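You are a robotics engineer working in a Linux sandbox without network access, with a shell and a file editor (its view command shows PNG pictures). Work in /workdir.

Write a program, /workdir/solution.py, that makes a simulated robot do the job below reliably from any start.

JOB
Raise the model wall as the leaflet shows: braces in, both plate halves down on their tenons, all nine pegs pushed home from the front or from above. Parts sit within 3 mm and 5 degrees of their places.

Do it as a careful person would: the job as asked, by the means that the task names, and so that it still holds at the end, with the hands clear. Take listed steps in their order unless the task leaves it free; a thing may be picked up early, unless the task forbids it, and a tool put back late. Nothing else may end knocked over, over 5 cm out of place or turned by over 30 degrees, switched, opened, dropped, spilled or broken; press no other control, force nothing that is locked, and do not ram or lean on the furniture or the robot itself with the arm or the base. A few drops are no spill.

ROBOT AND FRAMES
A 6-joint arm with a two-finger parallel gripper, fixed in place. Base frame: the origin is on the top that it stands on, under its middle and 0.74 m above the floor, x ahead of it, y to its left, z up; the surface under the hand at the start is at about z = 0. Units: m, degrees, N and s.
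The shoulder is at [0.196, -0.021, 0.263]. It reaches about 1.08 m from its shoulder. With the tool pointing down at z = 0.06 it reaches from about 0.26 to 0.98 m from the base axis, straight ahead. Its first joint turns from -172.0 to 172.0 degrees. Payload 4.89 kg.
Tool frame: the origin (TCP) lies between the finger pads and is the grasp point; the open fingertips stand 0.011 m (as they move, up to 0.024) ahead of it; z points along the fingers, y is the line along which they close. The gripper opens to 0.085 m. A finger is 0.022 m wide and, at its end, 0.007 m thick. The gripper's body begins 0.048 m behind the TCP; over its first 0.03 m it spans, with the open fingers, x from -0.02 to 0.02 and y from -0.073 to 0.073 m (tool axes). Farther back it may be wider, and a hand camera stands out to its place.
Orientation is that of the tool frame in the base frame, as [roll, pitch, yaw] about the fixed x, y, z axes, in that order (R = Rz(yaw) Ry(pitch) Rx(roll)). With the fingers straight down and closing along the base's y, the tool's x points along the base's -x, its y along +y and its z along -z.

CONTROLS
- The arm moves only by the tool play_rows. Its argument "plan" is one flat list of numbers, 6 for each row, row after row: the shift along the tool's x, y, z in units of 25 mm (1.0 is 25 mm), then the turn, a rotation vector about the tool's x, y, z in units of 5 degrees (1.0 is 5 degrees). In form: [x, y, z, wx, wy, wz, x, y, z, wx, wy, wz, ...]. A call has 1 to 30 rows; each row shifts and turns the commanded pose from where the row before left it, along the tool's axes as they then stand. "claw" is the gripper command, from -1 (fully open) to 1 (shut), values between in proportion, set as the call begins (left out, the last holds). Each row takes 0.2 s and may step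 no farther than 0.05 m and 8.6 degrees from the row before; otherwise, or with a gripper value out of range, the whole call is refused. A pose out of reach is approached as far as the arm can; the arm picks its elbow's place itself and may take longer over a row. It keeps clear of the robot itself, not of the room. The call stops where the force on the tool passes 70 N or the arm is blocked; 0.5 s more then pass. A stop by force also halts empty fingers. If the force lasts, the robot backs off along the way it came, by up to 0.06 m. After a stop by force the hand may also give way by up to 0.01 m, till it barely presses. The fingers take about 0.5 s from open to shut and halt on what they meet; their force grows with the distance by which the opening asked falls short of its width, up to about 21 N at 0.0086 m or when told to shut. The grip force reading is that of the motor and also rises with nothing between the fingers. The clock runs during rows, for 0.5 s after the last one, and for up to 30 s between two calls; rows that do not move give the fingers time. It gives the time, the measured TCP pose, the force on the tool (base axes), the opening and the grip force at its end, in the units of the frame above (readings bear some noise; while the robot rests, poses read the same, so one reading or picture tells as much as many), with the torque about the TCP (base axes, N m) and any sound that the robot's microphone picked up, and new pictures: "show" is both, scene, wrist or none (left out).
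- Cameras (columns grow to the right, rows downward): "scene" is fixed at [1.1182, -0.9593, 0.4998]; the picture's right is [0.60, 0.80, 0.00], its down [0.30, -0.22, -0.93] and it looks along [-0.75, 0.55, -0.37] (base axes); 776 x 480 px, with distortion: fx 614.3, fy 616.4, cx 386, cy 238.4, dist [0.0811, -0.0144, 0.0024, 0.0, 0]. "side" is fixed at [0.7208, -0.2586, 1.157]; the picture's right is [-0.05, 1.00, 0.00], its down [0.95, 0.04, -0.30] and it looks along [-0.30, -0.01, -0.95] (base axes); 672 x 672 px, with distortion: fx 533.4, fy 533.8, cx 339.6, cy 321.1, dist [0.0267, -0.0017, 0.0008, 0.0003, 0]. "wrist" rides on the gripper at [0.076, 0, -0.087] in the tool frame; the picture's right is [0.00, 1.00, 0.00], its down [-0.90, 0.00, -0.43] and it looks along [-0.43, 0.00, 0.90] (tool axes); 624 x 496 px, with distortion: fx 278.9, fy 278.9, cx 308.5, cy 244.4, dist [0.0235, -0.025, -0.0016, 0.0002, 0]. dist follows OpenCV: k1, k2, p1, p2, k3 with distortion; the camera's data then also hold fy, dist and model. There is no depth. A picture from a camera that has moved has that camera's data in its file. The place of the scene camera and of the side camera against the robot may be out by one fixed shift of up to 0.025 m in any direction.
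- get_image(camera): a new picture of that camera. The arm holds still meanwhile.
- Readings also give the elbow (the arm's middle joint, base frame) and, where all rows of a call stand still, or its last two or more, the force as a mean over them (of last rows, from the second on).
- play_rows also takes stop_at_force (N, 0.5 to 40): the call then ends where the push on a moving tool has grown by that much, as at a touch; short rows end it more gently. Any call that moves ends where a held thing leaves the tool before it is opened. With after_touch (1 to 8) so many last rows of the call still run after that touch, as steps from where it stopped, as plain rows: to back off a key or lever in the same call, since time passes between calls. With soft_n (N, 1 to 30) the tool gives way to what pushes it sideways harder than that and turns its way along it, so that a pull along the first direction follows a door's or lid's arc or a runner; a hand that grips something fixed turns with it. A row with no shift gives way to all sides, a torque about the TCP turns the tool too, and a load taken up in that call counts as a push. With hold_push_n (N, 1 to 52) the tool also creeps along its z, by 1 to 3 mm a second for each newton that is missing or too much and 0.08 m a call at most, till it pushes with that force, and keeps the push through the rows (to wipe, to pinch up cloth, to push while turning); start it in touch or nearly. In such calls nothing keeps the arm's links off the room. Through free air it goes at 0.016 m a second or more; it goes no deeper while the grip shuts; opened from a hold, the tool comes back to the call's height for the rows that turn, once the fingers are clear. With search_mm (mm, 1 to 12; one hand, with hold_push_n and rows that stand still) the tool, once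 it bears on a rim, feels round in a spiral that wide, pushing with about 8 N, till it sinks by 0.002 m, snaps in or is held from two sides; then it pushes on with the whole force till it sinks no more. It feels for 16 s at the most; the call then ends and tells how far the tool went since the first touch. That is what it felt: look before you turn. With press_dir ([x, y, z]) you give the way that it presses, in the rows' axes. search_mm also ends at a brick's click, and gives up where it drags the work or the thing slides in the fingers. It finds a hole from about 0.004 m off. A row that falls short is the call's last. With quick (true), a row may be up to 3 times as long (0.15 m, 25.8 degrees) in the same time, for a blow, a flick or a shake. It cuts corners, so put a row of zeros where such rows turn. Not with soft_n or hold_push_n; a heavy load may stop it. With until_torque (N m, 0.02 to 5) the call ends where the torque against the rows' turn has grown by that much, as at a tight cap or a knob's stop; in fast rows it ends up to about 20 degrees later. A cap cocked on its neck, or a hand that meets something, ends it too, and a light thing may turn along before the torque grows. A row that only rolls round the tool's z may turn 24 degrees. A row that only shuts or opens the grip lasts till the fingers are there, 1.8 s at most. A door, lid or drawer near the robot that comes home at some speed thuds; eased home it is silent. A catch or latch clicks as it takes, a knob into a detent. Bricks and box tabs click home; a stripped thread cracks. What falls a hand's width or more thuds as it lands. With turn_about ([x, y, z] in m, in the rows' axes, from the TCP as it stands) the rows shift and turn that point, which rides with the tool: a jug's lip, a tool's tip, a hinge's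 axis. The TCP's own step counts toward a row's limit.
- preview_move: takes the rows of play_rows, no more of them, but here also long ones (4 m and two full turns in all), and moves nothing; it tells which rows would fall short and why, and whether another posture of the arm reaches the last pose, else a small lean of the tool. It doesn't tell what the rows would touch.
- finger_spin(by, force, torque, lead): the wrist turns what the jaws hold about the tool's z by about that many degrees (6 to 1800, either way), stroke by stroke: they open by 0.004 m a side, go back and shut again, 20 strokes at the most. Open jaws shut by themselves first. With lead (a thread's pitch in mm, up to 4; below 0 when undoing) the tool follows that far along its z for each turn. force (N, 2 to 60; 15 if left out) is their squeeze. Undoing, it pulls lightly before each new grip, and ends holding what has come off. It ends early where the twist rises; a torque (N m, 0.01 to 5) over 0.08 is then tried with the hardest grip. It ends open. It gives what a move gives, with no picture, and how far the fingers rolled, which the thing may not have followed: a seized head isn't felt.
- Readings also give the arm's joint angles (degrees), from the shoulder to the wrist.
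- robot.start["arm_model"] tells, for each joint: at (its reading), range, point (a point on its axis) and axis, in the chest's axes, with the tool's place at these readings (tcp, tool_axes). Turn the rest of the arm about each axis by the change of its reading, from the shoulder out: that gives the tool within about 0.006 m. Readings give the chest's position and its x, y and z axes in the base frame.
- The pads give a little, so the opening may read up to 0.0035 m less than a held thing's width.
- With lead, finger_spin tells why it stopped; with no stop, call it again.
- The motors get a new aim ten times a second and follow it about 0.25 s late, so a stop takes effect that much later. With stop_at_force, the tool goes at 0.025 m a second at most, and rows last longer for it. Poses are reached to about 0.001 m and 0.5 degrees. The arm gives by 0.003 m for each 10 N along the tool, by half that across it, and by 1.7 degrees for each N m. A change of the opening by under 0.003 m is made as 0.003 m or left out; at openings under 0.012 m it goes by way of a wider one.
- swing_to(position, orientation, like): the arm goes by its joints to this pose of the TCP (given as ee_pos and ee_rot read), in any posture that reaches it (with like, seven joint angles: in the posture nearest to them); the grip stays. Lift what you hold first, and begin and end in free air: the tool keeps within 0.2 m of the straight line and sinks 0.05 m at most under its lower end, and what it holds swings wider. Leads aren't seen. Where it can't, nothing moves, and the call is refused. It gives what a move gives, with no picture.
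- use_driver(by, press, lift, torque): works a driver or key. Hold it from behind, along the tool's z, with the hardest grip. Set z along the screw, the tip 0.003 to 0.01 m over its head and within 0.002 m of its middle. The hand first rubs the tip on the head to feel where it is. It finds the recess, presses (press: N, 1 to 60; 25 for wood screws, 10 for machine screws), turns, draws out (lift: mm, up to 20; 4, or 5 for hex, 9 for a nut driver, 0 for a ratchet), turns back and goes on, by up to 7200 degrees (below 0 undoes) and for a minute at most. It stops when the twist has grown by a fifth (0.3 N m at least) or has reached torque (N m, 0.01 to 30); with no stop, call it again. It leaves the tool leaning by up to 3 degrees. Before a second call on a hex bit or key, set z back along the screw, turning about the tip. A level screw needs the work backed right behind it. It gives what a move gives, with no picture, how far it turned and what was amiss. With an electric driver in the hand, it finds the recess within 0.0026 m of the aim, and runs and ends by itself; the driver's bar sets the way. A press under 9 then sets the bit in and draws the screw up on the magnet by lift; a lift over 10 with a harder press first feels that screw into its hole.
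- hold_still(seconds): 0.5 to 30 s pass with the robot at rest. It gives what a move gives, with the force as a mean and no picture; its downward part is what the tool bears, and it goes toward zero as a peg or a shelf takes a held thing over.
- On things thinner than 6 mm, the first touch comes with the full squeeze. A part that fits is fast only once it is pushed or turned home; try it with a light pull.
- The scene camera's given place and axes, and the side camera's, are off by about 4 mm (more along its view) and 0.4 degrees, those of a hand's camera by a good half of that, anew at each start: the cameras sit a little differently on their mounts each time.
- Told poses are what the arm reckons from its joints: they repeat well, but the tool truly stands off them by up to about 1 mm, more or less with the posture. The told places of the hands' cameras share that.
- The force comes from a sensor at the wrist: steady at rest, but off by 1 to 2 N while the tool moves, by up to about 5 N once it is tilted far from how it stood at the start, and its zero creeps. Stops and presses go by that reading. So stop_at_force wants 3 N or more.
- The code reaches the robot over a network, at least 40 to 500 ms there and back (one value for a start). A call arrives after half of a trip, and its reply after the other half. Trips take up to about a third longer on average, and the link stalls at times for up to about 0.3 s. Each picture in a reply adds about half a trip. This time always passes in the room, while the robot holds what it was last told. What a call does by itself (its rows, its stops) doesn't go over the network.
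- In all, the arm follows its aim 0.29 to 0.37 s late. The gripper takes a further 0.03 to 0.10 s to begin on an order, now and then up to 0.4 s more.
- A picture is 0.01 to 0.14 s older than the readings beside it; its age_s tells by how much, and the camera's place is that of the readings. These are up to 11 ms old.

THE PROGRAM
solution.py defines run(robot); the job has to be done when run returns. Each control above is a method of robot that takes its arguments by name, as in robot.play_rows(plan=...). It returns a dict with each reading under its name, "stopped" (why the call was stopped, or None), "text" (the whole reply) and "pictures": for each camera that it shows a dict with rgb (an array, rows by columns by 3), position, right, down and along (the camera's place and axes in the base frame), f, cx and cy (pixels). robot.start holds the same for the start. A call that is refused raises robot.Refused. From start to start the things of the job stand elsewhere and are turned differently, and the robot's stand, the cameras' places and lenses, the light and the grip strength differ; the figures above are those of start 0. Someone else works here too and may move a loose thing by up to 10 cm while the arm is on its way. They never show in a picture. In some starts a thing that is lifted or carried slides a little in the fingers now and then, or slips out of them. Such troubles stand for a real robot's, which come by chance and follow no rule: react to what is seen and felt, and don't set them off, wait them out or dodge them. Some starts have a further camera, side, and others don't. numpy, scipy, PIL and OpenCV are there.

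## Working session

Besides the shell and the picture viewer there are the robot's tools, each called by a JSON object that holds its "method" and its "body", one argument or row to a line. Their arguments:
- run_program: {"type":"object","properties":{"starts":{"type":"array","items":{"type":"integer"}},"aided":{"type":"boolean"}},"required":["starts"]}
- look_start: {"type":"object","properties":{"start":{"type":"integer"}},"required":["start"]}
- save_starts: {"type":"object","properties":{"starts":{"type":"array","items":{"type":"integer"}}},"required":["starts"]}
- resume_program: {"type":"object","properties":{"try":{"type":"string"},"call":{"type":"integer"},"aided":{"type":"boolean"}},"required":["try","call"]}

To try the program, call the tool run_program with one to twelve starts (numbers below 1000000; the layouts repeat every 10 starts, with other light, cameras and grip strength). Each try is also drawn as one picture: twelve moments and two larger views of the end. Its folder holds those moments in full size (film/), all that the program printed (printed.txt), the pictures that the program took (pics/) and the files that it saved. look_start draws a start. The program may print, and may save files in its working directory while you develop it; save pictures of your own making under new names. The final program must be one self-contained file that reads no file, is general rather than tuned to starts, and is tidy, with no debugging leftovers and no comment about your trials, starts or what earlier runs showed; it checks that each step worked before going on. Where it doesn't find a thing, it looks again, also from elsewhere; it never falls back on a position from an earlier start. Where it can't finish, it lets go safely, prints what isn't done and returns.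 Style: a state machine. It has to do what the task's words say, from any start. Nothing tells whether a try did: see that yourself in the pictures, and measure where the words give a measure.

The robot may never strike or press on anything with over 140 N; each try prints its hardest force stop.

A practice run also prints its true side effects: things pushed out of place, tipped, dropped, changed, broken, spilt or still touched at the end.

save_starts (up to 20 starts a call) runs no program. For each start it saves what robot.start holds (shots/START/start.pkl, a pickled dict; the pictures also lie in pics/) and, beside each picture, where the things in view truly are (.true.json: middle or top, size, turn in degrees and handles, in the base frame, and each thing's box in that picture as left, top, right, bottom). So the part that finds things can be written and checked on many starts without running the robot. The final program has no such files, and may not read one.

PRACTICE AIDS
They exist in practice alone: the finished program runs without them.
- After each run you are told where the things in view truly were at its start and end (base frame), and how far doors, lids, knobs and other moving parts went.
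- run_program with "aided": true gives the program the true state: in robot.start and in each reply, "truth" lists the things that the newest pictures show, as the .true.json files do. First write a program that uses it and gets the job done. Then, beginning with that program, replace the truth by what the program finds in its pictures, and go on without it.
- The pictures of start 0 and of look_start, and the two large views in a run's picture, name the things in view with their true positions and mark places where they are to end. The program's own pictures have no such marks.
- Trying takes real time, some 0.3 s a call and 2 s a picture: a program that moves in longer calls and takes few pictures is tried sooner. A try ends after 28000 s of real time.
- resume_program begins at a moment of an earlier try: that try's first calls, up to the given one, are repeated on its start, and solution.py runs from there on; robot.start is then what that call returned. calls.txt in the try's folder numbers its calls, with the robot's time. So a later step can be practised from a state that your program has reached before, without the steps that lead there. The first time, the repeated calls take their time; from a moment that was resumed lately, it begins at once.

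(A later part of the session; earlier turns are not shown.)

```bash
cd /workdir; cat src/00* src/10_geometry.py src/20_shapes.py src/30_hand.py
```

```text
import itertools

import cv2
import numpy as np
from scipy.spatial import ConvexHull
from scipy.spatial.transform import Rotation

MM = 0.001
DEG = np.pi / 180
EX, EY, EZ = np.eye(3)


# ---------------------------------------------------------------- poses

def unit(v):
    v = np.asarray(v, float)
    return v / (np.linalg.norm(v, axis=-1, keepdims=True) + 1e-12)


def pose(position=(0, 0, 0), rotation=None):
    T = np.eye(4)
    T[:3, 3] = position
    if rotation is not None:
        T[:3, :3] = rotation
    return T


def shift(x=0.0, y=0.0, z=0.0):
    return pose((x, y, z))


def spin(rotvec):
    return cv2.Rodrigues(np.asarray(rotvec, float).reshape(3, 1))[0]


def turn(axis, degrees):
    return pose(rotation=spin(np.asarray(axis) * degrees * DEG))


def twist(x):
    return pose(x[:3], spin(x[3:]))


def rotvec(T):
    return Rotation.from_matrix(T[:3, :3]).as_rotvec()


def inverse(T):
    return np.linalg.inv(T)


def apply(T, points):
    return points @ T[:3, :3].T + T[:3, 3]


def moved(T, offset):
    return pose(T[:3, 3] + offset, T[:3, :3])


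def axes(z, x):
    """The rotation with this z axis whose x axis is nearest to x."""
    z = unit(z)
    x = unit(x - z * (z @ x))
    return np.column_stack([x, np.cross(z, x), z])


def apart(A, B):
    """Distance (m) and angle (degrees) between two poses."""
    cosine = (np.trace(A[:3, :3].T @ B[:3, :3]) - 1) / 2
    return np.linalg.norm(A[:3, 3] - B[:3, 3]), np.arccos(np.clip(cosine, -1, 1)) / DEG


def line(A, B, step, angle=7.0):
    """Evenly spaced poses from after A up to B."""
    distance, degrees = apart(A, B)
    count = int(max(1, np.ceil(distance / step), np.ceil(degrees / angle)))
    rotation = rotvec(inverse(A) @ B)
    return [pose(A[:3, 3] + s * (B[:3, 3] - A[:3, 3]), A[:3, :3] @ spin(s * rotation))
            for s in np.arange(1, count + 1) / count]


def path(stops, step):
    """Poses along straight lines from after the first stop through the others."""
    return [T for A, B in zip(stops, stops[1:]) for T in line(A, B, step)]


# ---------------------------------------------------------------- the kit's shapes
# The wall's frame: x to the right as seen from the front, y to the back, z up,
# with the origin on the bench under the middle post. Drawings are in mm.

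def rectangle(centre, u, v):
    return [np.asarray(centre, float) + a * u + b * v for a, b in ((-1, -1), (1, -1), (1, 1), (-1, 1))]


def ring(centre, u, v, diameter, sides=12):
    angles = (np.arange(sides) + 0.5) * 2 * np.pi / sides
    radius = diameter / 2 / np.cos(np.pi / sides)
    return [np.asarray(centre, float) + radius * (np.cos(a) * u + np.sin(a) * v) for a in angles]


def box(x0, x1, y0, y1, z0, z1):
    return [[(x0, y0, z), (x1, y0, z), (x1, y1, z), (x0, y1, z)] for z in (z0, z1)]


def tenon(root, along, u, v, length, width, thickness, chamfer):
    sections = ((0, 0), (length - chamfer, 0), (length, chamfer))
    return [rectangle(root + s * along, (width / 2 - less) * u, (thickness / 2 - less) * v) for s, less in sections]


def hull_planes(points):
    planes = ConvexHull(points).equations
    return planes[np.unique(np.round(planes, 5) + 0.0, axis=0, return_index=True)[1]]


class Shape:
    """Convex solids, each a stack of sections, and the rims of the holes in their faces.

    It keeps sample points on the edges (to be matched with pictures) and on the faces.
    """

    BEVEL = 0.65 * MM

    def __init__(self, solids, rims=(), bevelled=0, rounded=(), step=2 * MM):
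        solids = [np.array(s, float) * MM for s in solids]
        self.solids = [s.reshape(-1, 3) for s in solids]
        self.corners = np.vstack(self.solids)
        self.hulls = [hull_planes(corners) for corners in self.solids]
        self.centre = (self.corners.min(0) + self.corners.max(0)) / 2
        self.half = self.corners.max(0) - self.centre
        self.radius = np.linalg.norm(self.corners - self.centre, axis=1).max()
        edges = []
        for k, solid in enumerate(solids):
            pairs = [(a, b) for section in solid for a, b in zip(section, np.roll(section, 1, 0))]
            pairs += list(zip(solid[:-1].reshape(-1, 3), solid[1:].reshape(-1, 3)))
            for a, b in pairs:
                planes = self.hulls[k]
                n1, n2 = planes[np.argsort(-(planes[:, :3] @ (a + b) / 2 + planes[:, 3]))[:2], :3]
                edges.append((a, b, n1, n2, self.BEVEL * (k < bevelled), False, k in rounded))
        for rim in rims:
            rim = np.array(rim, float) * MM
            for a, b in zip(rim, np.roll(rim, 1, 0)):
                inward = unit(rim.mean(0) - (a + b) / 2)
                edges.append((a, b, inward, inward, 0.0, True, False))
        self._sample_edges(edges, step)
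        self.outline = np.vstack([self.corners, self.point[~self.rim][::4]])

    def depth(self, points):
        """How far points lie outside the shape, at least (below zero inside)."""
        return np.min([(points @ h[:, :3].T + h[:, 3]).max(-1) for h in self.hulls], axis=0)

    def _sample_edges(self, edges, step):
        rows = []
        for number, (a, b, *rest) in enumerate(edges):
            count = max(1, int(np.linalg.norm(b - a) / step))
            rows += [(a + (i + 0.5) / count * (b - a), unit(b - a), number * 100 + i // 12, *rest)
                     for i in range(count)]
        point, tangent, group, n1, n2, bevel, rim, smooth = map(np.array, zip(*rows))
        u = unit(np.cross(tangent, (0.31, 0.57, 0.76)))
        v = np.cross(tangent, u)
        filled = sum(self.depth(point + 0.2 * MM * (np.cos(a) * u + np.sin(a) * v)) < 1e-6
                     for a in np.arange(24) * np.pi / 12 + 0.0123)
        keep = rim | (filled < 11) | (smooth & (filled < 14))
        self.point, self.tangent, self.group = point[keep], tangent[keep], group[keep]
        self.n1, self.n2, self.bevel = n1[keep], n2[keep], bevel[keep]
        self.rim, self.smooth = rim[keep], (smooth & ((n1 * n2).sum(1) > 0.9))[keep]

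    def hides(self, points, eye):
        """Which of the points can't be seen from the eye (all in the shape's frame)."""
        hidden = np.zeros(len(points), bool)
        sight = eye - points
        along = np.clip(((self.centre - points) * sight).sum(1) / (sight * sight).sum(1), 0, 1)
        near = np.flatnonzero(np.linalg.norm(points + along[:, None] * sight - self.centre, axis=1) < self.radius)
        for hull in self.hulls if len(near) else ():
            height = points[near] @ hull[:, :3].T + hull[:, 3] + 0.03 * MM
            slope = sight[near] @ hull[:, :3].T
            crossing = -height / np.where(np.abs(slope) < 1e-12, 1e-12, slope)
            enter = np.where(slope <= -1e-12, crossing, 0).max(1)
            leave = np.where(slope > -1e-12, crossing, 1).min(1)
            hidden[near] |= np.maximum(enter, 0) < np.minimum(leave, 1)
        return hidden


POSTS_X = (-215, 0, 235)
SILL_TOP, POST_HEIGHT, PLATE_HEIGHT, HALF_DEPTH = 44, 144, 48, 22
POST_WIDTH, BRACE_RUN = 40, 60
PEG_HOLE_Z, LAP_PEG_X = 10.5, 34
LOWER_HOLES_X, UPPER_HOLES_X = (-215, -135, -80, 0), (80, 155, 235)
BLOCK_TOP, BLOCK_PITCH = 50, 40
PEG_HEAD, PEG_SHANK = 18, 44


def sill_shape():
    rims = [rectangle((x, 0, SILL_TOP), 15.3 * EX, 8.25 * EY) for x in POSTS_X]
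    return Shape([box(-247, 267, -22, 22, 12, SILL_TOP), box(-265, 285, -50, 50, 0, 12)], rims, bevelled=2)


def post_shape():
    solids = [box(-20, 20, -22, 22, 0, POST_HEIGHT),
              tenon(0 * EZ, -EZ, EX, EY, 26, 30.1, 16.1, 1.5),
              tenon(POST_HEIGHT * EZ, EZ, EX, EY, 21, 30.1, 12.1, 2)]
    rims = [rectangle((s * 20, 0, POST_HEIGHT - BRACE_RUN), 5.2 * EY, 12.05 * EZ) for s in (-1, 1)]
    rims += [ring((0, s * 6.05, POST_HEIGHT + PEG_HOLE_Z), EX, EZ, 7.6) for s in (-1, 1)]
    return Shape(solids, rims, bevelled=1)


def brace_shape():
    """x runs along the brace, y points to its long side and z goes through its holes."""
    half = BRACE_RUN / np.sqrt(2)
    solids = [[[(10.5 - half, -10.5, z), (half - 10.5, -10.5, z), (half + 10.5, 10.5, z), (-half - 10.5, 10.5, z)]
               for z in (-9, 9)]]
    rims = []
    for s in (-1, 1):
        root, along, across = s * half * EX, unit((s, -1, 0)), unit((s, 1, 0))
        solids.append(tenon(root, along, across, EZ, 18.8, 24.1, 10.1, 1.7))
        rims += [ring(root + 10.4 * along + z * EZ, EX, EY, 7.6) for z in (-5.05, 5.05)]
    return Shape(solids, rims, bevelled=1)


def side_holes(places):
    return [ring((x, s * HALF_DEPTH, PEG_HOLE_Z), EX, EZ, 7.1) for x in places for s in (-1, 1)]


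def lower_plate_shape():
    rims = side_holes(LOWER_HOLES_X) + [rectangle((0, 0, 24), 15.3 * EX, 6.3 * EY)]
    rims += [ring((s * LAP_PEG_X, 0, 24), EX, EY, 7.5) for s in (-1, 1)]
    return Shape([box(-247, -50.2, -22, 22, 0, 48), box(-50.2, 50, -22, 22, 0, 24)], rims, bevelled=1)


def upper_plate_shape():
    rims = side_holes(UPPER_HOLES_X) + [ring((s * LAP_PEG_X, 0, 48), EX, EY, 7.5) for s in (-1, 1)]
    return Shape([box(50.2, 267, -22, 22, 0, 48), box(-50, 50.2, -22, 22, 24, 48)], rims, bevelled=2)


def peg_shape():
    """z runs from the tip to the head; the origin is under the head."""
    head = [ring(z * EZ, EX, EY, width, 8) for z, width in ((0, 13), (PEG_HEAD - 1.1, 13), (PEG_HEAD - 0.5, 11.8))]
    shank = [ring(z * EZ, EX, EY, width, 24) for z, width in ((-PEG_SHANK, 2.2), (10 - PEG_SHANK, 6.6), (0, 6.6))]
    return Shape([head, shank], rounded=(1,), step=1 * MM)


SILL, POST, BRACE, PEG = sill_shape(), post_shape(), brace_shape(), peg_shape()
LOWER, UPPER = lower_plate_shape(), upper_plate_shape()
BLOCK = Shape([box(-60, 60, -60, 60, 0, BLOCK_TOP)], bevelled=1)


class Thing:
    """A shape and its pose: in the base frame, or in the tool's frame while it is held."""

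    def __init__(self, shape, T, held=False):
        self.shape, self.pose, self.held = shape, T, held
        self.misses = []

    def at(self, tool):
        return tool @ self.pose if self.held else self.pose

    @property
    def centre(self):
        return apply(self.pose, self.shape.centre)


# ---------------------------------------------------------------- the hand's shape (tool frame)

FULL_OPENING = 85 * MM
FITTINGS = [box(58, 98, -16, 16, -122, -80), box(-62, -30, -18, 18, -130, -82)]


def fingertip(opening):
    """How far the fingertips stand ahead of the TCP."""
    return np.sqrt((57.15 * MM) ** 2 - (opening / 2 - 5 * MM) ** 2) - 32.4 * MM


def hand_solids(opening):
    """Convex pieces (mm) that enclose the gripper; the two pads come first."""
    w, tip = opening / 2 / MM, fingertip(opening) / MM
    elbow_y, elbow_z = w + 25.5, tip - 90

    def section(half_x, y0, y1, z):
        return [(-half_x, y0, z), (half_x, y0, z), (half_x, y1, z), (-half_x, y1, z)]

    finger = [[section(11, w, w + 6.5, tip), section(11, w, w + 6.5, tip - 37.5)],
              [section(7, w + 6.5, w + 12, tip - 6), section(8, w + 6.5, w + 14, tip - 40)],
              [section(13, w + 2, w + 14, tip - 38), section(13, w + 1.5, w + 14.5, tip - 46),
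               section(18, 6, 20, -77)],
              [section(13, w + 8, w + 31, tip - 39), section(14, w + 8, w + 32, tip - 50),
               section(14, 25, max(elbow_y + 3, 63), min(elbow_z, -76)), section(14, 25, max(elbow_y, 50), -98)]]
    solids = [[[(x, s * y, z) for x, y, z in part] for part in solid] for solid in finger for s in (-1, 1)]
    solids.append([section(18, -32, 32, -58), section(37, -38, 38, -92), section(38, -38, 38, -150)])
    return solids


def hand_points(opening):
    """Points all over the gripper and its camera."""
    points = []
    for k, solid in enumerate(np.array(s, float) * MM for s in hand_solids(opening) + FITTINGS):
        spacing = (6 if k < 4 else 12) * MM
        for near, far in zip(solid, solid[1:]):
            count = int(np.ceil(np.linalg.norm(far - near, axis=1).max() / spacing))
            for section in np.linspace(near, far, count + 1):
                for a, b in zip(section, np.roll(section, 1, 0)):
                    points += list(np.linspace(a, b, int(np.ceil(np.linalg.norm(b - a) / (1.8 * spacing))), endpoint=False))
    return np.array(points)
cat: 'src/00*': No such file or directory
```

```bash
cd /workdir; cat src/40_vision.py src/45_finder.py
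```

```text
# ---------------------------------------------------------------- pictures and edge fitting

def camera_pose(picture):
    rotation = np.column_stack([picture["right"], picture["down"], picture["along"]])
    return pose(picture["position"], Rotation.from_matrix(rotation).as_matrix())


def lookup(image, pixels, interpolation=cv2.INTER_LINEAR):
    pixels = np.asarray(pixels, np.float32)
    grid = pixels if pixels.ndim == 3 else pixels[:, None]
    values = cv2.remap(image, grid[..., 0], grid[..., 1], interpolation, borderMode=cv2.BORDER_REPLICATE)
    return values if pixels.ndim == 3 else values[:, 0]


class HandCamera:
    """Where the camera sits on the tool: at first as it is told, then as calibrated."""

    def __init__(self, mount):
        self.mount = mount


class View:
    """One picture of the hand's camera."""

    def __init__(self, picture, camera, tool, opening):
        self.image = picture["rgb"].astype(np.float32)
        self.lens = {key: picture[key] for key in ("f", "fy", "cx", "cy", "dist")}
        self.camera, self.tool, self.opening = camera, tool, opening
        self.open_area = np.pad(np.ones(np.array(self.image.shape[:2]) - 8, np.uint8), 4)
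        self.open_area = self.without([apply(self.tool, np.reshape(s, (-1, 3)) * MM) for s in hand_solids(opening)])

    @property
    def eye(self):
        return self.tool @ self.camera.mount

    def pixels(self, local):
        """Where points, given in the camera's frame, appear."""
        depth = np.maximum(local[..., 2], 1e-3)
        x, y = np.clip(local[..., 0] / depth, -1.45, 1.45), np.clip(local[..., 1] / depth, -1.2, 1.2)
        k1, k2, p1, p2, k3 = self.lens["dist"]
        r = np.minimum(x * x + y * y, 2.4)
        gain = 1 + r * (k1 + r * (k2 + r * k3))
        return np.stack([self.lens["f"] * (x * gain + 2 * p1 * x * y + p2 * (r + 2 * x * x)) + self.lens["cx"],
                         self.lens["fy"] * (y * gain + 2 * p2 * x * y + p1 * (r + 2 * y * y)) + self.lens["cy"]], -1)

    def project(self, points):
        return self.pixels(apply(inverse(self.eye), points))

    def without(self, solids):
        """The open part of the picture, less what these convex solids (their corners) cover."""
        area = self.open_area.copy()
        for corners in solids:
            local = apply(inverse(self.eye), np.linspace(corners[:, None], corners[None], 5).reshape(-1, 3))
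            local = local[local[:, 2] > 10 * MM]
            if len(local):
                cv2.fillConvexPoly(area, cv2.convexHull(np.round(self.pixels(local)).astype(np.int32)), 0)
        return cv2.erode(area, np.ones((5, 5), np.uint8))

    def sees(self, points, things):
        """Which of the points (base frame) lie in the picture and are hidden by none of the things."""
        seen = lookup(self.open_area, self.project(points), cv2.INTER_NEAREST) > 0
        seen &= apply(inverse(self.eye), points)[:, 2] > 30 * MM
        for thing in things:
            index = np.flatnonzero(seen)
            if len(index):
                back = inverse(thing.at(self.tool))
                seen[index] = ~thing.shape.hides(apply(back, points[index]), apply(back, self.eye[:3, 3]))
        return seen

    def worth(self, thing):
        """How well the view shows a thing: whole and near is best."""
        points = apply(thing.at(self.tool), thing.shape.outline)
        return self.sees(points, ()).mean() ** 2 / np.linalg.norm(points.mean(0) - self.eye[:3, 3])

    def profiles(self, pixels, normals, reach):
        """The colour steps met along each normal, every half pixel: offsets, sizes and signed brightness."""
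        offsets = np.arange(-reach - 1, reach + 1.1, 0.5)
        across = pixels[:, None] + offsets[None, :, None] * normals[:, None]
        tangents = normals[:, None, ::-1] * (-1, 1)
        colour = sum(lookup(self.image, across + s * tangents, cv2.INTER_CUBIC) for s in (-1.3, 0, 1.3)) / 3
        step = colour[:, 2:] - colour[:, :-2]
        gain = np.sqrt(130 / (colour.mean((1, 2)) + 25))[:, None]
        return offsets[1:-1], np.linalg.norm(step, axis=2) * gain, step.mean(2)


class Edges:
    """The edge samples of a thing that a view should show."""

    def __init__(self, thing, view, things, farthest):
        shape, T = thing.shape, thing.at(view.tool)
        sight = apply(inverse(T), view.eye[:3, 3]) - shape.point
        distance = np.linalg.norm(sight, axis=1)
        sight = unit(sight)
        facing1, facing2 = (shape.n1 * sight).sum(1), (shape.n2 * sight).sum(1)
        crease = facing1 * facing2 > 0
        points = apply(T, shape.point)
        usable = (distance < farthest) & (points[:, 2] > 2 * MM) & ~(shape.smooth & crease)
        usable &= np.abs((shape.tangent * sight).sum(1)) < 0.97
        index = np.flatnonzero(usable)
        if len(index):
            index = index[view.sees(points[index], [thing] + [t for t in things if t is not thing])]
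        self.thing, self.view, self.count = thing, view, len(index)
        if not self.count:
            return
        self.point, self.rim, self.crease = shape.point[index], shape.rim[index], crease[index]
        pixels = view.project(points[index])

        def heading(directions):
            return view.project(points[index] + 0.5 * MM * directions[index] @ T[:3, :3].T) - pixels

        along = unit(heading(shape.tangent))
        self.normal = along[:, ::-1] * (-1, 1)
        n1, n2 = shape.n1, shape.n2
        cosine = (n1 * n2).sum(1, keepdims=True)
        on_face1, on_face2 = unit(cosine * n1 - n2), unit(cosine * n2 - n1)
        side1 = (heading(np.where(shape.rim[:, None], n1, on_face1)) * self.normal).sum(1)
        side2 = (heading(on_face2) * self.normal).sum(1)
        self.side = np.sign(side1)
        self.outer1 = np.abs(side1) < np.abs(side2)
        bevel = shape.bevel[index, None]
        self.bevel1, self.bevel2 = bevel * on_face1[index], bevel * on_face2[index]
        gaps = (pixels[None] - pixels[:, None]).astype(np.float32)
        over = np.abs(np.einsum("ijk,ik->ij", gaps, self.normal.astype(np.float32)))
        beside = np.abs(np.einsum("ijk,ik->ij", gaps, along.astype(np.float32)))
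        crowded = ((over > 0.5) & (over < 2.4) & (beside < 2.5) & (np.abs(along @ along.T) > 0.95)).any(1)
        groups, members, sizes = np.unique(shape.group[index], return_inverse=True, return_counts=True)
        self.share = np.where(crowded & ~self.rim, 0.1, 1.0) / (0.3 ** 2 + sizes[members] * 0.1 ** 2)

    def steps(self, reach):
        """The model's points in the base frame, and the picture's edges around them."""
        points = apply(self.thing.at(self.view.tool), self.point)
        offsets, size, rise = self.view.profiles(self.view.project(points), self.normal, reach)
        peak = np.zeros(size.shape, bool)
        peak[:, 1:-1] = (size[:, 1:-1] >= size[:, :-2]) & (size[:, 1:-1] > size[:, 2:])
        darker1 = rise * self.side[:, None] < 0
        peak &= darker1 | ~self.rim[:, None]
        return points, offsets, size, darker1, peak * np.clip((size - 4) / 18, 0, 1)

    def gradient(self, points):
        """Pixels along the normal for each metre that a point moves."""
        here = self.view.project(points)
        return np.stack([((self.view.project(points + 1e-4 * e) - here) * self.normal).sum(1) for e in np.eye(3)], 1) / 1e-4

    def match(self, reach):
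        """Points, gradients, how far the nearest edge is (pixels), and how clear it is (0 to 1)."""
        points, offsets, size, darker1, clear = self.steps(reach)
        best = (clear * np.exp(-(offsets / reach) ** 2)).argmax(1).clip(1, len(offsets) - 2)
        row = np.arange(self.count)
        before, top, after = size[row, best - 1], size[row, best], size[row, best + 1]
        offset = offsets[best] + 0.5 * np.clip(0.5 * (before - after) / np.minimum(before - 2 * top + after, -1e-6), -1, 1)
        gradient = self.gradient(points)
        first = np.where(self.crease, darker1[row, best], self.outer1)
        bevel = np.where(first[:, None], self.bevel1, self.bevel2) @ self.thing.at(self.view.tool)[:3, :3].T
        return points, gradient, offset - (gradient * bevel).sum(1), clear[row, best]


def leverage(frame, points, gradient):
    """Pixels for each unit of a twist in this frame."""
    local, slope = apply(inverse(frame), points), gradient @ frame[:3, :3]
    return np.hstack([slope, np.cross(local, slope)])


class Guess:
    """A pose to be refined: things that move as one, and their spread (mm, degrees) in a frame."""

    def __init__(self, things, frame, spread):
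        self.things, self.frame = things, frame
        self.spread = np.array(spread, float) * np.repeat([MM, DEG], 3)
        self.starts = [thing.pose for thing in things]
        self.x = np.zeros(6)
        self.support = self.samples = 0
        self.error = self.spread

    def set(self, x):
        self.x = x
        change = self.frame @ twist(x) @ inverse(self.frame)
        for thing, start in zip(self.things, self.starts):
            thing.pose = change @ start

    def leverage(self, view, points, gradient):
        frame = moved(self.frame, self.frame[:3, :3] @ self.x[:3])
        return leverage(view.tool @ frame if self.things[0].held else frame, points, gradient)

    def edges(self, views, things, farthest):
        found = (Edges(thing, view, things, farthest) for thing in self.things for view in views)
        return [edges for edges in found if edges.count]


def scan(guess, views, things, farthest=0.45):
    """Searches the guess's whole spread for the pose that meets most edges."""
    rng = np.random.default_rng(0)
    reach, responses, levers, weights = 20, [], [], []
    for edges in guess.edges(views, things, farthest):
        points, offsets, _, _, clear = edges.steps(reach)
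        responses.append(clear)
        levers.append(guess.leverage(edges.view, points, edges.gradient(points)))
        weights.append(edges.share * np.where(edges.rim, 1.5, 1))
    if not responses:
        return
    keep = rng.permutation(sum(map(len, weights)))[:500]
    response, lever, weight = (np.concatenate(x)[keep] for x in (responses, levers, weights))
    rows = np.arange(len(keep))[:, None]
    tries = rng.normal(size=(2500, 6)) * guess.spread * 1.2 - guess.x
    tries[0] = 0
    for blur, narrowing in ((2.2, 0.3), (1.5, 0.12), (1.0, 0.05), (0.8, 0)):
        kernel = np.exp(-0.5 * ((offsets[:, None] - offsets) / blur) ** 2)
        soft = np.pad((response[:, :, None] * kernel[None]).max(1), ((0, 0), (1, 1)))
        columns = np.clip(np.rint((lever @ tries.T - offsets[0]) * 2) + 1, 0, len(offsets) + 1).astype(int)
        score = weight @ soft[rows, columns] / weight.sum()
        score -= 0.004 * (((tries + guess.x) / guess.spread) ** 2).sum(1)
        best = tries[np.argsort(-score)[:25]]
        tries = np.vstack([best, np.repeat(best, 40, 0) + rng.normal(size=(1000, 6)) * guess.spread * narrowing])
    guess.set(guess.x + best[0])


def refine(guesses, views, things, farthest=0.45, play=0.0, free_mount=False, reaches=(3, 2.5, 2, 2)):
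    """Least squares on the edges. Each view may be out by play (m); free_mount frees the camera's mount."""
    camera = views[0].camera
    spread = np.concatenate([g.spread for g in guesses] + [np.full(3 * len(views), play + 1e-7)]
                            + [np.repeat([3 * MM, 0.3 * DEG], 3) if free_mount else np.full(6, 1e-8)])
    first_view, x = 6 * len(guesses), np.zeros(len(spread))
    x[:first_view] = np.concatenate([g.x for g in guesses])
    tools, mount = [view.tool for view in views], camera.mount
    for turn_number, reach in enumerate(reaches):
        if turn_number % 3 == 0:
            sets = [g.edges(views, things, farthest) for g in guesses]
        normal, right = np.diag(1 / spread ** 2), -x / spread ** 2
        for k, (guess, edge_sets) in enumerate(zip(guesses, sets)):
            met, total, guess.samples = np.zeros(2), np.zeros(2), 0
            for edges in edge_sets:
                points, gradient, miss, clear = edges.match(reach)
                rows = np.zeros((edges.count, len(x)))
                rows[:, 6 * k:6 * k + 6] = guess.leverage(edges.view, points, gradient)
                rows[:, -6:] = -leverage(edges.view.eye, points, gradient)
                if not edges.thing.held:
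                    column = first_view + 3 * views.index(edges.view)
                    rows[:, column:column + 3] = -gradient
                weight = edges.share * clear / (1 + (miss / (0.3 * reach)) ** 2) ** 2
                normal += rows.T @ (rows * weight[:, None])
                right += rows.T @ (weight * miss)
                shares = edges.share * np.array([~edges.rim, edges.rim])
                met += shares @ (np.minimum(2 * clear, 1) * (np.abs(miss) < 0.9))
                total += shares.sum(1)
                guess.samples += edges.count
            guess.support = (met @ (1, 3)) / (total @ (1, 3) + 1e-9)
        covariance = np.linalg.inv(normal * np.outer(spread, spread)) * np.outer(spread, spread)
        x = x + covariance @ right
        for k, guess in enumerate(guesses):
            guess.set(x[6 * k:6 * k + 6])
            guess.error = np.sqrt(np.diag(covariance)[6 * k:6 * k + 6])
        for k, (view, tool) in enumerate(zip(views, tools)):
            view.tool = moved(tool, x[first_view + 3 * k:first_view + 3 * k + 3])
        if free_mount:
            camera.mount = mount @ twist(x[-6:])
    for view, tool in zip(views, tools):
        view.tool = tool


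def calibrate(thing, views):
    """Fits the camera's mount and the pose of a thing that the views show from all sides."""
    rows, offsets = [1e-1 * np.eye(6)], [np.zeros(6)]
    for view in views:
        copy = Thing(thing.shape, thing.pose)
        guess = Guess([copy], pose(thing.centre), (4, 4, 4, 0.4, 0.4, 0.5))
        scan(guess, [view], [])
        refine([guess], [view], [])
        rows.append(guess.support ** 2 * np.hstack([np.eye(3), -view.eye[:3, :3]]))
        offsets.append(guess.support ** 2 * guess.x[:3])
    x = np.linalg.lstsq(np.vstack(rows), np.concatenate(offsets), rcond=None)[0]
    thing.pose = moved(thing.pose, x[:3])
    views[0].camera.mount = views[0].camera.mount @ pose(x[3:])
    guess = Guess([thing], pose(thing.centre), (3, 3, 1.5, 0.4, 0.4, 1))
    refine([guess], views, [], play=1.5 * MM, free_mount=True, reaches=(5, 4, 4, 3, 3, 3))
    refine([guess], views, [], play=0.3 * MM, free_mount=True)
    return guess


# ---------------------------------------------------------------- finding things on the bench

# For each shape, the sides that it can lie on.
UNDERSIDES = {SILL: [-EZ], BLOCK: [-EZ], POST: [EX, EY], BRACE: [-EZ, EY, -EY],
              LOWER: [-EZ, EZ, EY, -EY], UPPER: [-EZ, EZ, EY, -EY], PEG: [unit(EX - 0.085 * EZ), EZ]}


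def resting(shape, underside):
    """The pose of a shape that lies on this side over the origin."""
    T = pose(rotation=axes(-underside, np.roll(underside, 1)).T)
    return moved(T, -np.append(apply(T, shape.centre)[:2], apply(T, shape.corners)[:, 2].min()))


class Finder:
    """Searches a patch of the bench for wood of a given outline, then tries the edges there."""

    def __init__(self, views, known, frame, extent, cell):
        self.views, self.known, self.frame, self.cell = views, [], frame, cell
        x0, x1, y0, y1 = extent
        self.grid = np.stack(np.meshgrid(np.arange(x0, x1, cell), np.arange(y0, y1, cell), [0.0]), -1)[:, :, 0]
        # The camera flattens highlights; this undoes that.
        colours = [np.log(-np.log(1 - (cv2.GaussianBlur(view.image, (0, 0), 0.7) + 8) / 275)) for view in views]
        self.maps = [np.dstack([colour[..., :2].mean(2) - colour[..., 2], colour.mean(2)]) for colour in colours]
        self.pass_over(known)
        samples = np.concatenate([layer[np.isfinite(layer[..., 0])] for layer in self.layers(0.0)] + [[(0, 0)]])
        grey, light = np.percentile(samples[:, 0], 40), np.percentile(samples[:, 1], 65)
        # Wood is yellower than the grey bench, or else lighter.
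        self.maps = [np.clip((m[..., 0] - grey + 0.3 * np.maximum(m[..., 1] - light, 0) - 0.19) / 0.13, -1, 1).astype(np.float32)
                     for m in self.maps]

    def pass_over(self, things):
        self.known += things
        for view, values in zip(self.views, self.maps):
            values[view.without([apply(thing.at(view.tool), solid) for thing in things for solid in thing.shape.solids]) == 0] = np.nan

    def layers(self, height):
        """What each view shows over the patch at this height."""
        points = apply(self.frame, self.grid + height * EZ)
        for view, values in zip(self.views, self.maps):
            pixels = view.project(points)
            pixels[apply(inverse(view.eye), points)[..., 2] < 0.03] = 0
            yield lookup(values, pixels)

    def matches(self, shape, underside):
        """Scores and poses where the shape's cross-section fits what all views show to be wood."""
        rest = resting(shape, underside)
        top = apply(rest, shape.corners)[:, 2].max()
        height = top * {SILL: 0.2, LOWER: 0.45, PEG: 0.4}.get(shape, 0.7)
        wood = np.nan_to_num(np.fmin.reduce(list(self.layers(height)))).astype(np.float32)
        half = int((shape.radius + 0.012) / self.cell) + 1
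        across = np.arange(-half, half + 1) * self.cell
        outside = shape.depth(apply(inverse(rest), np.stack(np.meshgrid(across, across, [height]), -1)[:, :, 0]))
        inner, band = outside <= 0, (outside > 2 * MM) & (outside < 10 * MM)
        kernel = (0.55 * inner / inner.sum() - 0.45 * band / band.sum()).astype(np.float32)
        yaws = np.arange(0, 360, 3 if shape.radius > 0.14 else 6)
        scores = np.array([cv2.filter2D(wood, -1, cv2.warpAffine(kernel, cv2.getRotationMatrix2D((half, half), -float(yaw), 1),
                                                                kernel.shape), borderType=cv2.BORDER_CONSTANT) for yaw in yaws])
        found, gap = [], int(max(0.015, 0.3 * shape.radius) / self.cell)
        while len(found) < 14 and scores.max() > 0.15:
            k, row, column = np.unravel_index(scores.argmax(), scores.shape)
            found.append((scores.max(), self.frame @ pose(self.grid[row, column]) @ turn(EZ, yaws[k]) @ rest))
            scores[np.abs((yaws - yaws[k] + 180) % 360 - 180) < 25, max(row - gap, 0):row + gap, max(column - gap, 0):column + gap] = 0
        return found

    def fit(self, shape, T):
        thing = Thing(shape, T)
        guess = Guess([thing], pose(thing.centre), (4, 4, 1.5, 0.3, 0.3, min(6, 0.2 / shape.radius)))
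        views = sorted(self.views, key=lambda view: -view.worth(thing))[:3]
        scan(guess, views, self.known, farthest=1.2)
        refine([guess], views, self.known, farthest=1.2, play=1.5 * MM)
        return guess.support if guess.samples > 30 else 0.0, thing

    def find(self, shape, count=1, fallen=False):
        """Up to count things of this shape, the clearest first; fallen ones may lie on any side."""
        matches = [m for side in UNDERSIDES[shape][:None if fallen else 1] for m in self.matches(shape, side)]
        matches.sort(key=lambda match: -match[0])
        fits = []
        matches = [m for m in matches if not any(overlap(Thing(shape, m[1]), other) for other in self.known)]
        for score, T in matches[:(12 if fallen else 6) + 2 * count]:
            support, thing = self.fit(shape, T)
            if support > 0.66:
                fits.append((support + 0.3 * score, thing))
        found = []
        for _, thing in sorted(fits, key=lambda fit: -fit[0]):
            if len(found) < count and not any(overlap(thing, other) for other in found):
                found.append(thing)
        self.pass_over(found)
        return found


def overlap(a, b):
    """Whether two things would take up the same room."""
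    def sunk(a, b):
        core = np.vstack([solid.mean(0) + s * (solid - solid.mean(0)) for solid in a.shape.solids for s in (0, 0.3, 0.6)])
        return (b.shape.depth(apply(inverse(b.pose) @ a.pose, core)) < 0).mean()

    return not (a.held or b.held) and max(sunk(a, b), sunk(b, a)) > 0.2
```

```bash
cd /workdir; cat src/50_kinematics.py src/60_room.py src/65_plan.py
```

```text
# ---------------------------------------------------------------- the arm's kinematics

class Kinematics:
    """The six-joint arm with its elbow up, built from the model that the robot tells."""

    def __init__(self, start):
        model = start["arm_model"]
        used = [k for k, (low, high) in enumerate(model["range"]) if high > low]
        self.used = used
        self.limits = np.array(model["range"], float)[used] * DEG
        q = np.array(model["at"], float)[used] * DEG
        point = np.array(model["point"], float)[used] + start["chest position"]
        normal = np.array([-np.sin(q[0]), np.cos(q[0]), 0])
        tool_z = np.array(model["tool_axes"], float)[2]
        tcp = np.array(model["tcp"]) + start["chest position"]

        def length(a, b):
            return np.linalg.norm(np.cross(b - a, normal))

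        self.base = point[0]
        self.upper_arm, self.forearm = length(point[1], point[2]), length(point[2], point[3])
        self.hand = (tcp - point[4]) @ tool_z
        wrist = tcp - self.hand * tool_z
        self.wrist_link, self.offset = length(point[3], wrist), (wrist - self.base) @ normal

    def joints(self, reading):
        return np.array(reading["joint angles"], float)[self.used] * DEG

    def frames(self, q):
        """The shoulder's axis, the elbow, the first wrist joint, the wrist's centre and the tool's pose."""
        radial = np.array([np.cos(q[0]), np.sin(q[0]), 0])
        normal = np.array([-radial[1], radial[0], 0])
        elbow = self.base + self.upper_arm * (np.sin(q[1]) * radial + np.cos(q[1]) * EZ)
        first = elbow + self.forearm * (np.sin(q[1] + q[2]) * radial + np.cos(q[1] + q[2]) * EZ)
        pitch = q[1] + q[2] - q[3]
        link = np.cos(pitch) * radial - np.sin(pitch) * EZ
        down = -np.sin(pitch) * radial - np.cos(pitch) * EZ
        wrist = first + self.offset * normal + self.wrist_link * link
        z = np.sin(q[4]) * down + np.cos(q[4]) * normal
        side = np.sin(q[4]) * normal - np.cos(q[4]) * down
        x = -np.cos(q[5]) * link + np.sin(q[5]) * side
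        y = np.cos(q[5]) * side + np.sin(q[5]) * link
        return normal, elbow, first, wrist, pose(wrist + self.hand * z, np.column_stack([x, y, z]))

    def tool(self, q):
        return self.frames(q)[-1]

    def solve(self, T):
        """The joint angles for a pose of the tool, or None."""
        x, y, z = T[:3, :3].T
        wrist = T[:3, 3] - self.hand * z - self.base
        distance = np.hypot(wrist[0], wrist[1])
        if distance < self.offset + 0.03:
            return None
        q0 = np.arctan2(wrist[1], wrist[0]) - np.arcsin(self.offset / distance)
        radial = np.array([np.cos(q0), np.sin(q0), 0])
        q4 = np.arccos(np.clip(z[1] * radial[0] - z[0] * radial[1], -1, 1))
        pitch = np.arctan2(-z @ radial, -z[2])
        link = np.cos(pitch) * radial - np.sin(pitch) * EZ
        first = wrist - self.wrist_link * link
        out, up = first @ radial, first[2]
        cosine = (out ** 2 + up ** 2 - self.upper_arm ** 2 - self.forearm ** 2) / (2 * self.upper_arm * self.forearm)
        if abs(cosine) > 1:
            return None
        q2 = np.arccos(cosine)
        q1 = np.arctan2(out, up) - np.arctan2(self.forearm * np.sin(q2), self.upper_arm + self.forearm * cosine)
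        return np.array([q0, q1, q2, q1 + q2 - pitch, q4, np.arctan2(y @ link, -x @ link)])

    def slack(self, q):
        """Degrees left to the nearest joint limit, stretched elbow or straight wrist."""
        return min((q - self.limits[:, 0]).min(), (self.limits[:, 1] - q).min(),
                   q[2] - 16 * DEG, q[4] - 14 * DEG, 166 * DEG - q[4]) / DEG


# ---------------------------------------------------------------- clearances and routes

STAND = Shape([box(-130, 160, -280, 120, 0, 105), box(-140, -40, -230, -130, 105, 1200)], step=8 * MM)
# All the room behind the wall's left half that the leaning leaflet may take up (the wall's frame).
LEAFLET = Shape([[box(-580, 10, 125, 450, 0, 0)[0], box(-580, 10, 270, 450, 0, 290)[1]]], step=8 * MM)


def gripper_shape(opening, cache={}):
    key = round(opening / (0.5 * MM))
    if key not in cache:
        hulls = [hull_planes(np.reshape(s, (-1, 3)) * MM) for s in hand_solids(opening) + FITTINGS]
        cache[key] = hand_points(opening), hulls
    return cache[key]


def capsule(a, b, radius):
    count = 2 + int(np.linalg.norm(b - a) / 0.03)
    return np.column_stack([np.linspace(a, b, count), np.full(count, radius)])


def spacing(a, b):
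    """The least distance from points or spheres to spheres."""
    return (np.linalg.norm(a[:, None, :3] - b[:, :3], axis=2) - a[:, 3:].sum(1, keepdims=True) - b[:, 3]).min()


class Room:
    """All that is known to stand about, and the ways through it."""

    FAR = 0.04
    LEVEL = -3 * MM  # The arm may reckon the bench's top to be this low.

    def __init__(self, kinematics):
        self.kinematics = kinematics
        self.things, self.held = [], None
        self.fixtures = [Thing(STAND, pose())]

    def links(self, q):
        """Rows of spheres: the column with the shoulder, the upper arm, elbow, forearm, the wrist's two links and the flange."""
        normal, elbow, first, wrist, tool = self.kinematics.frames(q)
        base, z = self.kinematics.base, tool[:3, 2]
        second = first + self.kinematics.offset * normal
        return [np.vstack([capsule(base - 0.12 * EZ, base + 0.02 * EZ, 0.065), capsule(base, base + 0.158 * normal, 0.062)]),
                capsule(base + 0.138 * normal, elbow + 0.138 * normal, 0.055), capsule(elbow + 0.02 * normal, elbow + 0.15 * normal, 0.06),
                capsule(elbow + 0.007 * normal, first + 0.007 * normal, 0.042), capsule(first - 0.015 * normal, second, 0.042),
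                capsule(second - 0.1 * (wrist - second), wrist, 0.042), capsule(wrist - 0.02 * z, wrist + 0.08 * z, 0.042)]

    def own_room(self, links, hand):
        """How far the arm is from where it refuses to come any nearer to itself."""
        column, upper_arm, _, forearm, wrist, _, flange = links
        return min(spacing(hand, column) - 0.034, spacing(hand, upper_arm) - 0.034, spacing(wrist, column) - 0.046,
                   spacing(hand, forearm) - 0.012, spacing(flange, forearm) - 0.022,
                   self.gap(wrist[:, :3], self.fixtures[:1], wrist[:, 3]) - 0.023)

    def gap(self, points, others, radii=0.0):
        """The least distance from points (or spheres) to the other things, up to FAR."""
        least = self.FAR
        radii = np.broadcast_to(radii, len(points))
        for other in others:
            local = apply(inverse(other.pose), points)
            outside = np.linalg.norm(np.maximum(np.abs(local - other.shape.centre) - other.shape.half, 0), axis=1)
            near = outside - radii < least
            if near.any():
                least = min(least, (np.maximum(other.shape.depth(local[near]), np.where(outside[near] > 0, outside[near], -1))
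                                    - radii[near]).min())
        return least

    def hand_gap(self, tool, opening, others):
        points, hulls = gripper_shape(opening)
        points = apply(tool, points)
        others = [o for o in others if np.linalg.norm(o.centre - tool[:3, 3]) < o.shape.radius + 0.22]
        least = min(self.gap(points, others), points[:, 2].min() - self.LEVEL)
        if others and least < 0.02:
            local = apply(inverse(tool), np.vstack([apply(o.pose, o.shape.outline) for o in others]))
            local = local[(np.abs(local[:, :2]).max(1) < 0.11) & (local[:, 2] < 0.045)]
            for hull in hulls if len(local) else ():
                least = min(least, max((local @ hull[:, :3].T + hull[:, 3]).max(1).min(), least - 0.005))
        return least

    def load_gap(self, tool, load, others):
        T = load.at(tool)
        points = apply(T, load.shape.outline)
        others = [o for o in others if np.linalg.norm(o.centre - apply(T, load.shape.centre)) < o.shape.radius + load.shape.radius + self.FAR]
        least = min(self.gap(points, others), points[:, 2].min() - self.LEVEL)
        if others:
            least = min(least, self.gap(np.vstack([apply(o.pose, o.shape.outline) for o in others]), [Thing(load.shape, T)]))
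        return least

    def clearance(self, tool, opening, load=None, ignore=()):
        """How near the arm, the hand and its load come to anything; far below zero if out of reach."""
        q = self.kinematics.solve(tool)
        if q is None or self.kinematics.slack(q) < 1:
            return -1.0
        others = [t for t in self.things + self.fixtures if not t.held and t not in ignore]
        links = self.links(q)
        moving = np.vstack(links)[6:]
        least = min(self.gap(moving[:, :3], others, moving[:, 3]) + 0.005, (moving[:, 2] - moving[:, 3]).min(),
                    3 * self.own_room(links, apply(tool, gripper_shape(opening)[0][::6])), self.hand_gap(tool, opening, others))
        if load:
            least = min(least, self.load_gap(tool, load, others), spacing(apply(load.at(tool), load.shape.outline[::3]), np.vstack(links[:6])))
        return least

    def sweep(self, A, B):
        """Poses from after A up to B, with the joints turning evenly."""
        a, b = self.kinematics.solve(A), self.kinematics.solve(B)
        if a is None or b is None:
            return None
        count = 1
        while True:
            poses = [self.kinematics.tool(a + s * (b - a)) for s in np.linspace(0, 1, count + 1)]
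            steps = np.array([apart(P, Q) for P, Q in zip(poses, poses[1:])]).max(0) / (0.04, 7.8)
            if steps.max() <= 1:
                return poses[1:]
            count = max(count + 1, int(count * steps.max()))

    def routes(self, A, B, opening, margin):
        """Clear ways from A to B: out along the fingers and up, across by the joints, and in again."""
        known = {}

        def clearance(T):
            key = np.round(T, 4).tobytes()
            if key not in known:
                known[key] = self.clearance(T, opening, self.held)
            return known[key]

        def leg(end):
            """The ways out from an end, each clear as far as that end allows."""
            for back, up in itertools.product((0, 0.06, 0.13), (0, 0.05, 0.11, 0.19, 0.28)):
                behind = end @ shift(z=-back)
                poses = (line(end, behind, 0.02) if back else []) + (line(behind, moved(behind, up * EZ), 0.03) if up else [])
                yield back + up, [end] + poses

        def clear(poses, ends):
            for T in poses[len(poses) // 2:] + poses[:len(poses) // 2]:
                need = min([margin] + [clearance(E) - 0.002 + 0.1 * apart(T, E)[0] for E in ends])
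                if clearance(T) < need:
                    return False
            return True

        if clearance(B) < 0:
            return
        ways = sorted(itertools.product(leg(A), leg(B)), key=lambda way: way[0][0] + way[1][0])
        for (_, out), (_, back_in) in ways:
            if clear(out, [A]) and clear(back_in, [B]):
                across = self.sweep(out[-1], back_in[-1])
                if across and clear(across + [pose((P[:3, 3] + Q[:3, 3]) / 2, Q[:3, :3]) for P, Q in zip(across, across[1:])], [A, B]):
                    yield out[1:] + across[:-1] + back_in[::-1]


# ---------------------------------------------------------------- the leaflet's steps and the grips

class Place:
    """A part's seat in the wall's frame, the way in and its length, the points that lead, and the places that take it."""

    CLEAR = 3.2 * MM

    def __init__(self, name, shape, seat, way, travel, tips, hosts=()):
        self.name, self.shape, self.seat, self.hosts = name, shape, seat, hosts
        self.way, self.travel, self.tips = way, travel * MM, np.array(tips) * MM
        # The hand only starts a peg; the fingertips push it the rest of the way.
        self.short = 14 * MM if shape is PEG else 0.0
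        self.part, self.home, self.failures = None, False, 0

    def stations(self, tool, wall):
        """The poses that lead to the tool's pose at the seat: from where the joint is in sight to its mouth."""
        way = wall[:3, :3] @ self.way
        mouth = moved(tool, -(self.travel + self.CLEAR) * way)
        if self.shape is BRACE:
            return [mouth @ shift(z=-0.05), mouth]
        if self.shape in (LOWER, UPPER):
            return [moved(mouth, -0.025 * way - 0.078 * wall[:3, 1]), moved(mouth, -0.015 * way), mouth]
        return [moved(mouth, -0.025 * way), mouth]


def leaflet():
    """The places, in the order of the leaflet's steps."""
    shoulder = SILL_TOP + POST_HEIGHT
    posts = [Place(f"the {name} post", POST, shift(x * MM, 0, SILL_TOP * MM), -EZ, 26, [(x, 0, SILL_TOP - 26)])
             for name, x in zip(("left", "middle", "right"), POSTS_X)]
    braces = []
    for number, (k, side) in enumerate(((0, 1), (1, -1), (1, 1), (2, -1)), 1):
        centre = np.array([POSTS_X[k] + side * (POST_WIDTH + BRACE_RUN) / 2, 0, shoulder - BRACE_RUN / 2]) * MM
        seat = pose(centre, axes(side * EY, side * EX + EZ))
        braces.append(Place(f"brace {number}", BRACE, seat, -side * EX, 18.8, [(POSTS_X[k], 0, shoulder - BRACE_RUN)], [posts[k]]))
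    lower = Place("the lower plate half", LOWER, shift(z=shoulder * MM), -EZ, 21, [(x, 0, shoulder) for x in LOWER_HOLES_X],
                  [posts[0], braces[0], braces[1], posts[1]])
    upper = Place("the upper plate half", UPPER, shift(z=shoulder * MM), -EZ, 24, [(x, 0, shoulder) for x in UPPER_HOLES_X],
                  [braces[2], braces[3], posts[2]])
    holes = [(upper, (s * LAP_PEG_X, 0, PLATE_HEIGHT), EZ) for s in (-1, 1)]
    holes += [(plate, (x, -HALF_DEPTH, PEG_HOLE_Z), -EY) for plate, row in ((lower, LOWER_HOLES_X), (upper, UPPER_HOLES_X)) for x in row]
    pegs = []
    for number, (plate, mouth, out) in enumerate(holes, 1):
        mouth = mouth + shoulder * EZ
        pegs.append(Place(f"peg {number}", PEG, pose(mouth * MM, axes(out, EX)), -out, PEG_SHANK, [mouth - PEG_SHANK * out], [plate]))
    return posts + braces + [lower, upper] + pegs


class Grip:
    """The tool's pose in a part's frame, the width held, and how much less it is liked than the best.

    With a roll, the hand leans sideways to take the part, which then turns to lie flat on the pads.
    """

    def __init__(self, centre, z, x, depth, width, cost, roll=0):
        self.width, self.cost = width * MM, cost
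        middle, back = pose(np.array(centre) * MM, axes(z, x)), shift(z=depth * MM - fingertip(self.width))
        self.pose, self.taking = middle @ back, middle @ turn(EX, roll) @ back


def leaning(z, towards, degrees):
    return np.cos(degrees * DEG) * np.array(z) + np.sin(degrees * DEG) * np.array(towards)


def post_grips():
    for side, lean, height in itertools.product((EX, -EX, EY, -EY), (45, 37, 53, 30, 60, 22), (70, 55, 90, 110)):
        # No deeper than keeps the post's edge off the fingers' links.
        depth = min(10, 45 - (20 if side[0] else 22) / np.cos(lean * DEG) - 13 * np.tan(lean * DEG))
        yield Grip((0, 0, height), leaning(-side, -EZ, lean), -EZ, depth, 44 if side[0] else 40,
                   abs(lean - 42) / 15 + abs(height - 70) / 15 + max(0, -depth) / 12)


def brace_grips():
    for face, end, along, roll in itertools.product((1, -1), (1, -1), (0, 6, -6, 12, -12), (0, 7, -7, 14, -14)):
        yield Grip((along, 0, 0), -face * EZ, end * EX, 6.5 - abs(roll) * 0.28, 21, abs(along) / 12 + abs(roll) / 5, roll)


def plate_grips(balance):
    for end, offset, lean in itertools.product((1, -1), (0, -12, 12, -25, 25), (0, 15, -15, 30, -30)):
        yield Grip((balance + offset, 0, PLATE_HEIGHT), leaning(-EZ, EX, lean), end * EX, 30, 44, abs(offset) / 8 + abs(lean) / 15)


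def peg_grips():
    """Along the peg for one that stands, and across it for one that lies."""
    for angle in range(0, 360, 45):
        side = leaning(EX, EY, angle)
        for lean, cost in ((0, 0), (-12, 0.3), (-24, 1), (-33, 2), (12, 2), (24, 4)):
            yield Grip((0, 0, 10), leaning(-EZ, side, lean), side, 6.5 - abs(lean) / 9, 13, cost)
        for lean, cost in ((-60, 5), (-75, 5), (-90, 5), (60, 6), (75, 6), (90, 6)):
            along, across = np.cos(lean * DEG), abs(np.sin(lean * DEG))
            yield Grip((0, 0, 10 - 8 * along), leaning(-EZ, side, lean), leaning(side, EZ, lean), (4.5 - 11 * along) / across, 13, cost)


GRIPS = {POST: list(post_grips()), BRACE: list(brace_grips()), PEG: list(peg_grips()),
         LOWER: list(plate_grips(-119)), UPPER: list(plate_grips(128))}
SYMMETRIES = {POST: [np.eye(4), turn(EZ, 180)], BRACE: [np.eye(4), turn(EY, 180)], LOWER: [np.eye(4)], UPPER: [np.eye(4)],
              PEG: [turn(EZ, angle) for angle in range(0, 360, 45)]}

JAW_ROOMS = {14 * MM: 0, 9 * MM: 0.4, 5.5 * MM: 1.2}  # How much wider than a part the jaws may open, and the cost.


class Handling:
    """One way to bring a part to a place."""

    def __init__(self, place, part, grip, opening, symmetry, cost):
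        self.place, self.part, self.grip, self.opening = place, part, grip, opening
        self.symmetry, self.cost = symmetry, cost
        self.origin = None


class Planner:
    """Chooses which part goes where next, and how it is held."""

    def __init__(self, room, wall):
        self.room, self.wall = room, wall

    def difficulty(self, poses, opening, part):
        """A cost for working at these poses: infinite if one is blocked, and high if they are cramped."""
        cost, kinematics = 0.0, self.room.kinematics
        for tool in poses:
            clearance = self.room.clearance(tool, opening, ignore=[part])
            if clearance < 1 * MM:
                return np.inf
            slack = kinematics.slack(kinematics.solve(tool))
            cost = max(cost, max(0, 1 - clearance / (8 * MM)) + 4 * max(0, 1 - slack / 12) ** 2 + 0.6 * max(0, 1 - slack / 30))
        return cost

    def picking(self, part, grip):
        """The cost of taking the part by this grip, and how far to open for it."""
        tool = part.pose @ grip.taking
        lowest = apply(tool, gripper_shape(grip.width)[0])[:, 2].min() - apply(part.pose, part.shape.corners)[:, 2].min()
        options = [(np.inf, 0.0)]
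        for room, cost in JAW_ROOMS.items():
            opening = grip.width + room
            if tool[2, 2] < -0.4 and lowest > 1 * MM and cost < min(options)[0] and self.room.hand_gap(tool, opening, [part]) > 0.5 * MM:
                options.append((cost + self.difficulty([tool, tool @ shift(z=-0.06), moved(tool, 0.06 * EZ)], opening, part), opening))
        return min(options)

    def placing(self, place, part, tool_in_part, width):
        tool = self.wall @ place.seat @ tool_in_part
        last = moved(tool, -place.short * self.wall[:3, :3] @ place.way)
        return self.difficulty([last, last @ shift(z=-0.05)] + place.stations(tool, self.wall), width + 7 * MM, part)

    def best(self, place, parts):
        """The best way to bring one of these parts to the place, or None."""
        best, bound, placings = None, np.inf, {}
        for grip, part in itertools.product(sorted(GRIPS[place.shape], key=lambda g: g.cost), parts):
            cost = grip.cost + 1.5 * part.misses.count(grip)
            picking, opening = self.picking(part, grip) if cost < bound else (np.inf, 0)
            cost += picking
            for symmetry in SYMMETRIES[place.shape]:
                if cost < bound:
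                    key = (np.round(symmetry @ grip.pose, 4) + 0.0).tobytes()
                    if key not in placings:
                        placings[key] = self.placing(place, part, symmetry @ grip.pose, grip.width)
                    if cost + placings[key] < bound:
                        bound = cost + placings[key]
                        best = Handling(place, part, grip, opening, symmetry, bound)
        return best

    def first(self, places, parts):
        """The handling to begin with so that the other parts can still be fetched and set."""
        known = {}

        def outlook(places, parts):
            if not places or not parts:
                return 0.0, None
            if (places, parts) not in known:
                options = [(1e4, None)]
                for place, part in itertools.product(places, parts):
                    handling = self.best(place, [part])
                    if handling:
                        lying, part.pose = part.pose, self.wall @ place.seat
                        options.append((handling.cost ** 2 + outlook(places - {place}, parts - {part})[0] * 0.99, handling))
                        part.pose = lying
                known[places, parts] = min(options, key=lambda option: option[0])
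            return known[places, parts]

        return outlook(frozenset(places), frozenset(parts))[1]
```

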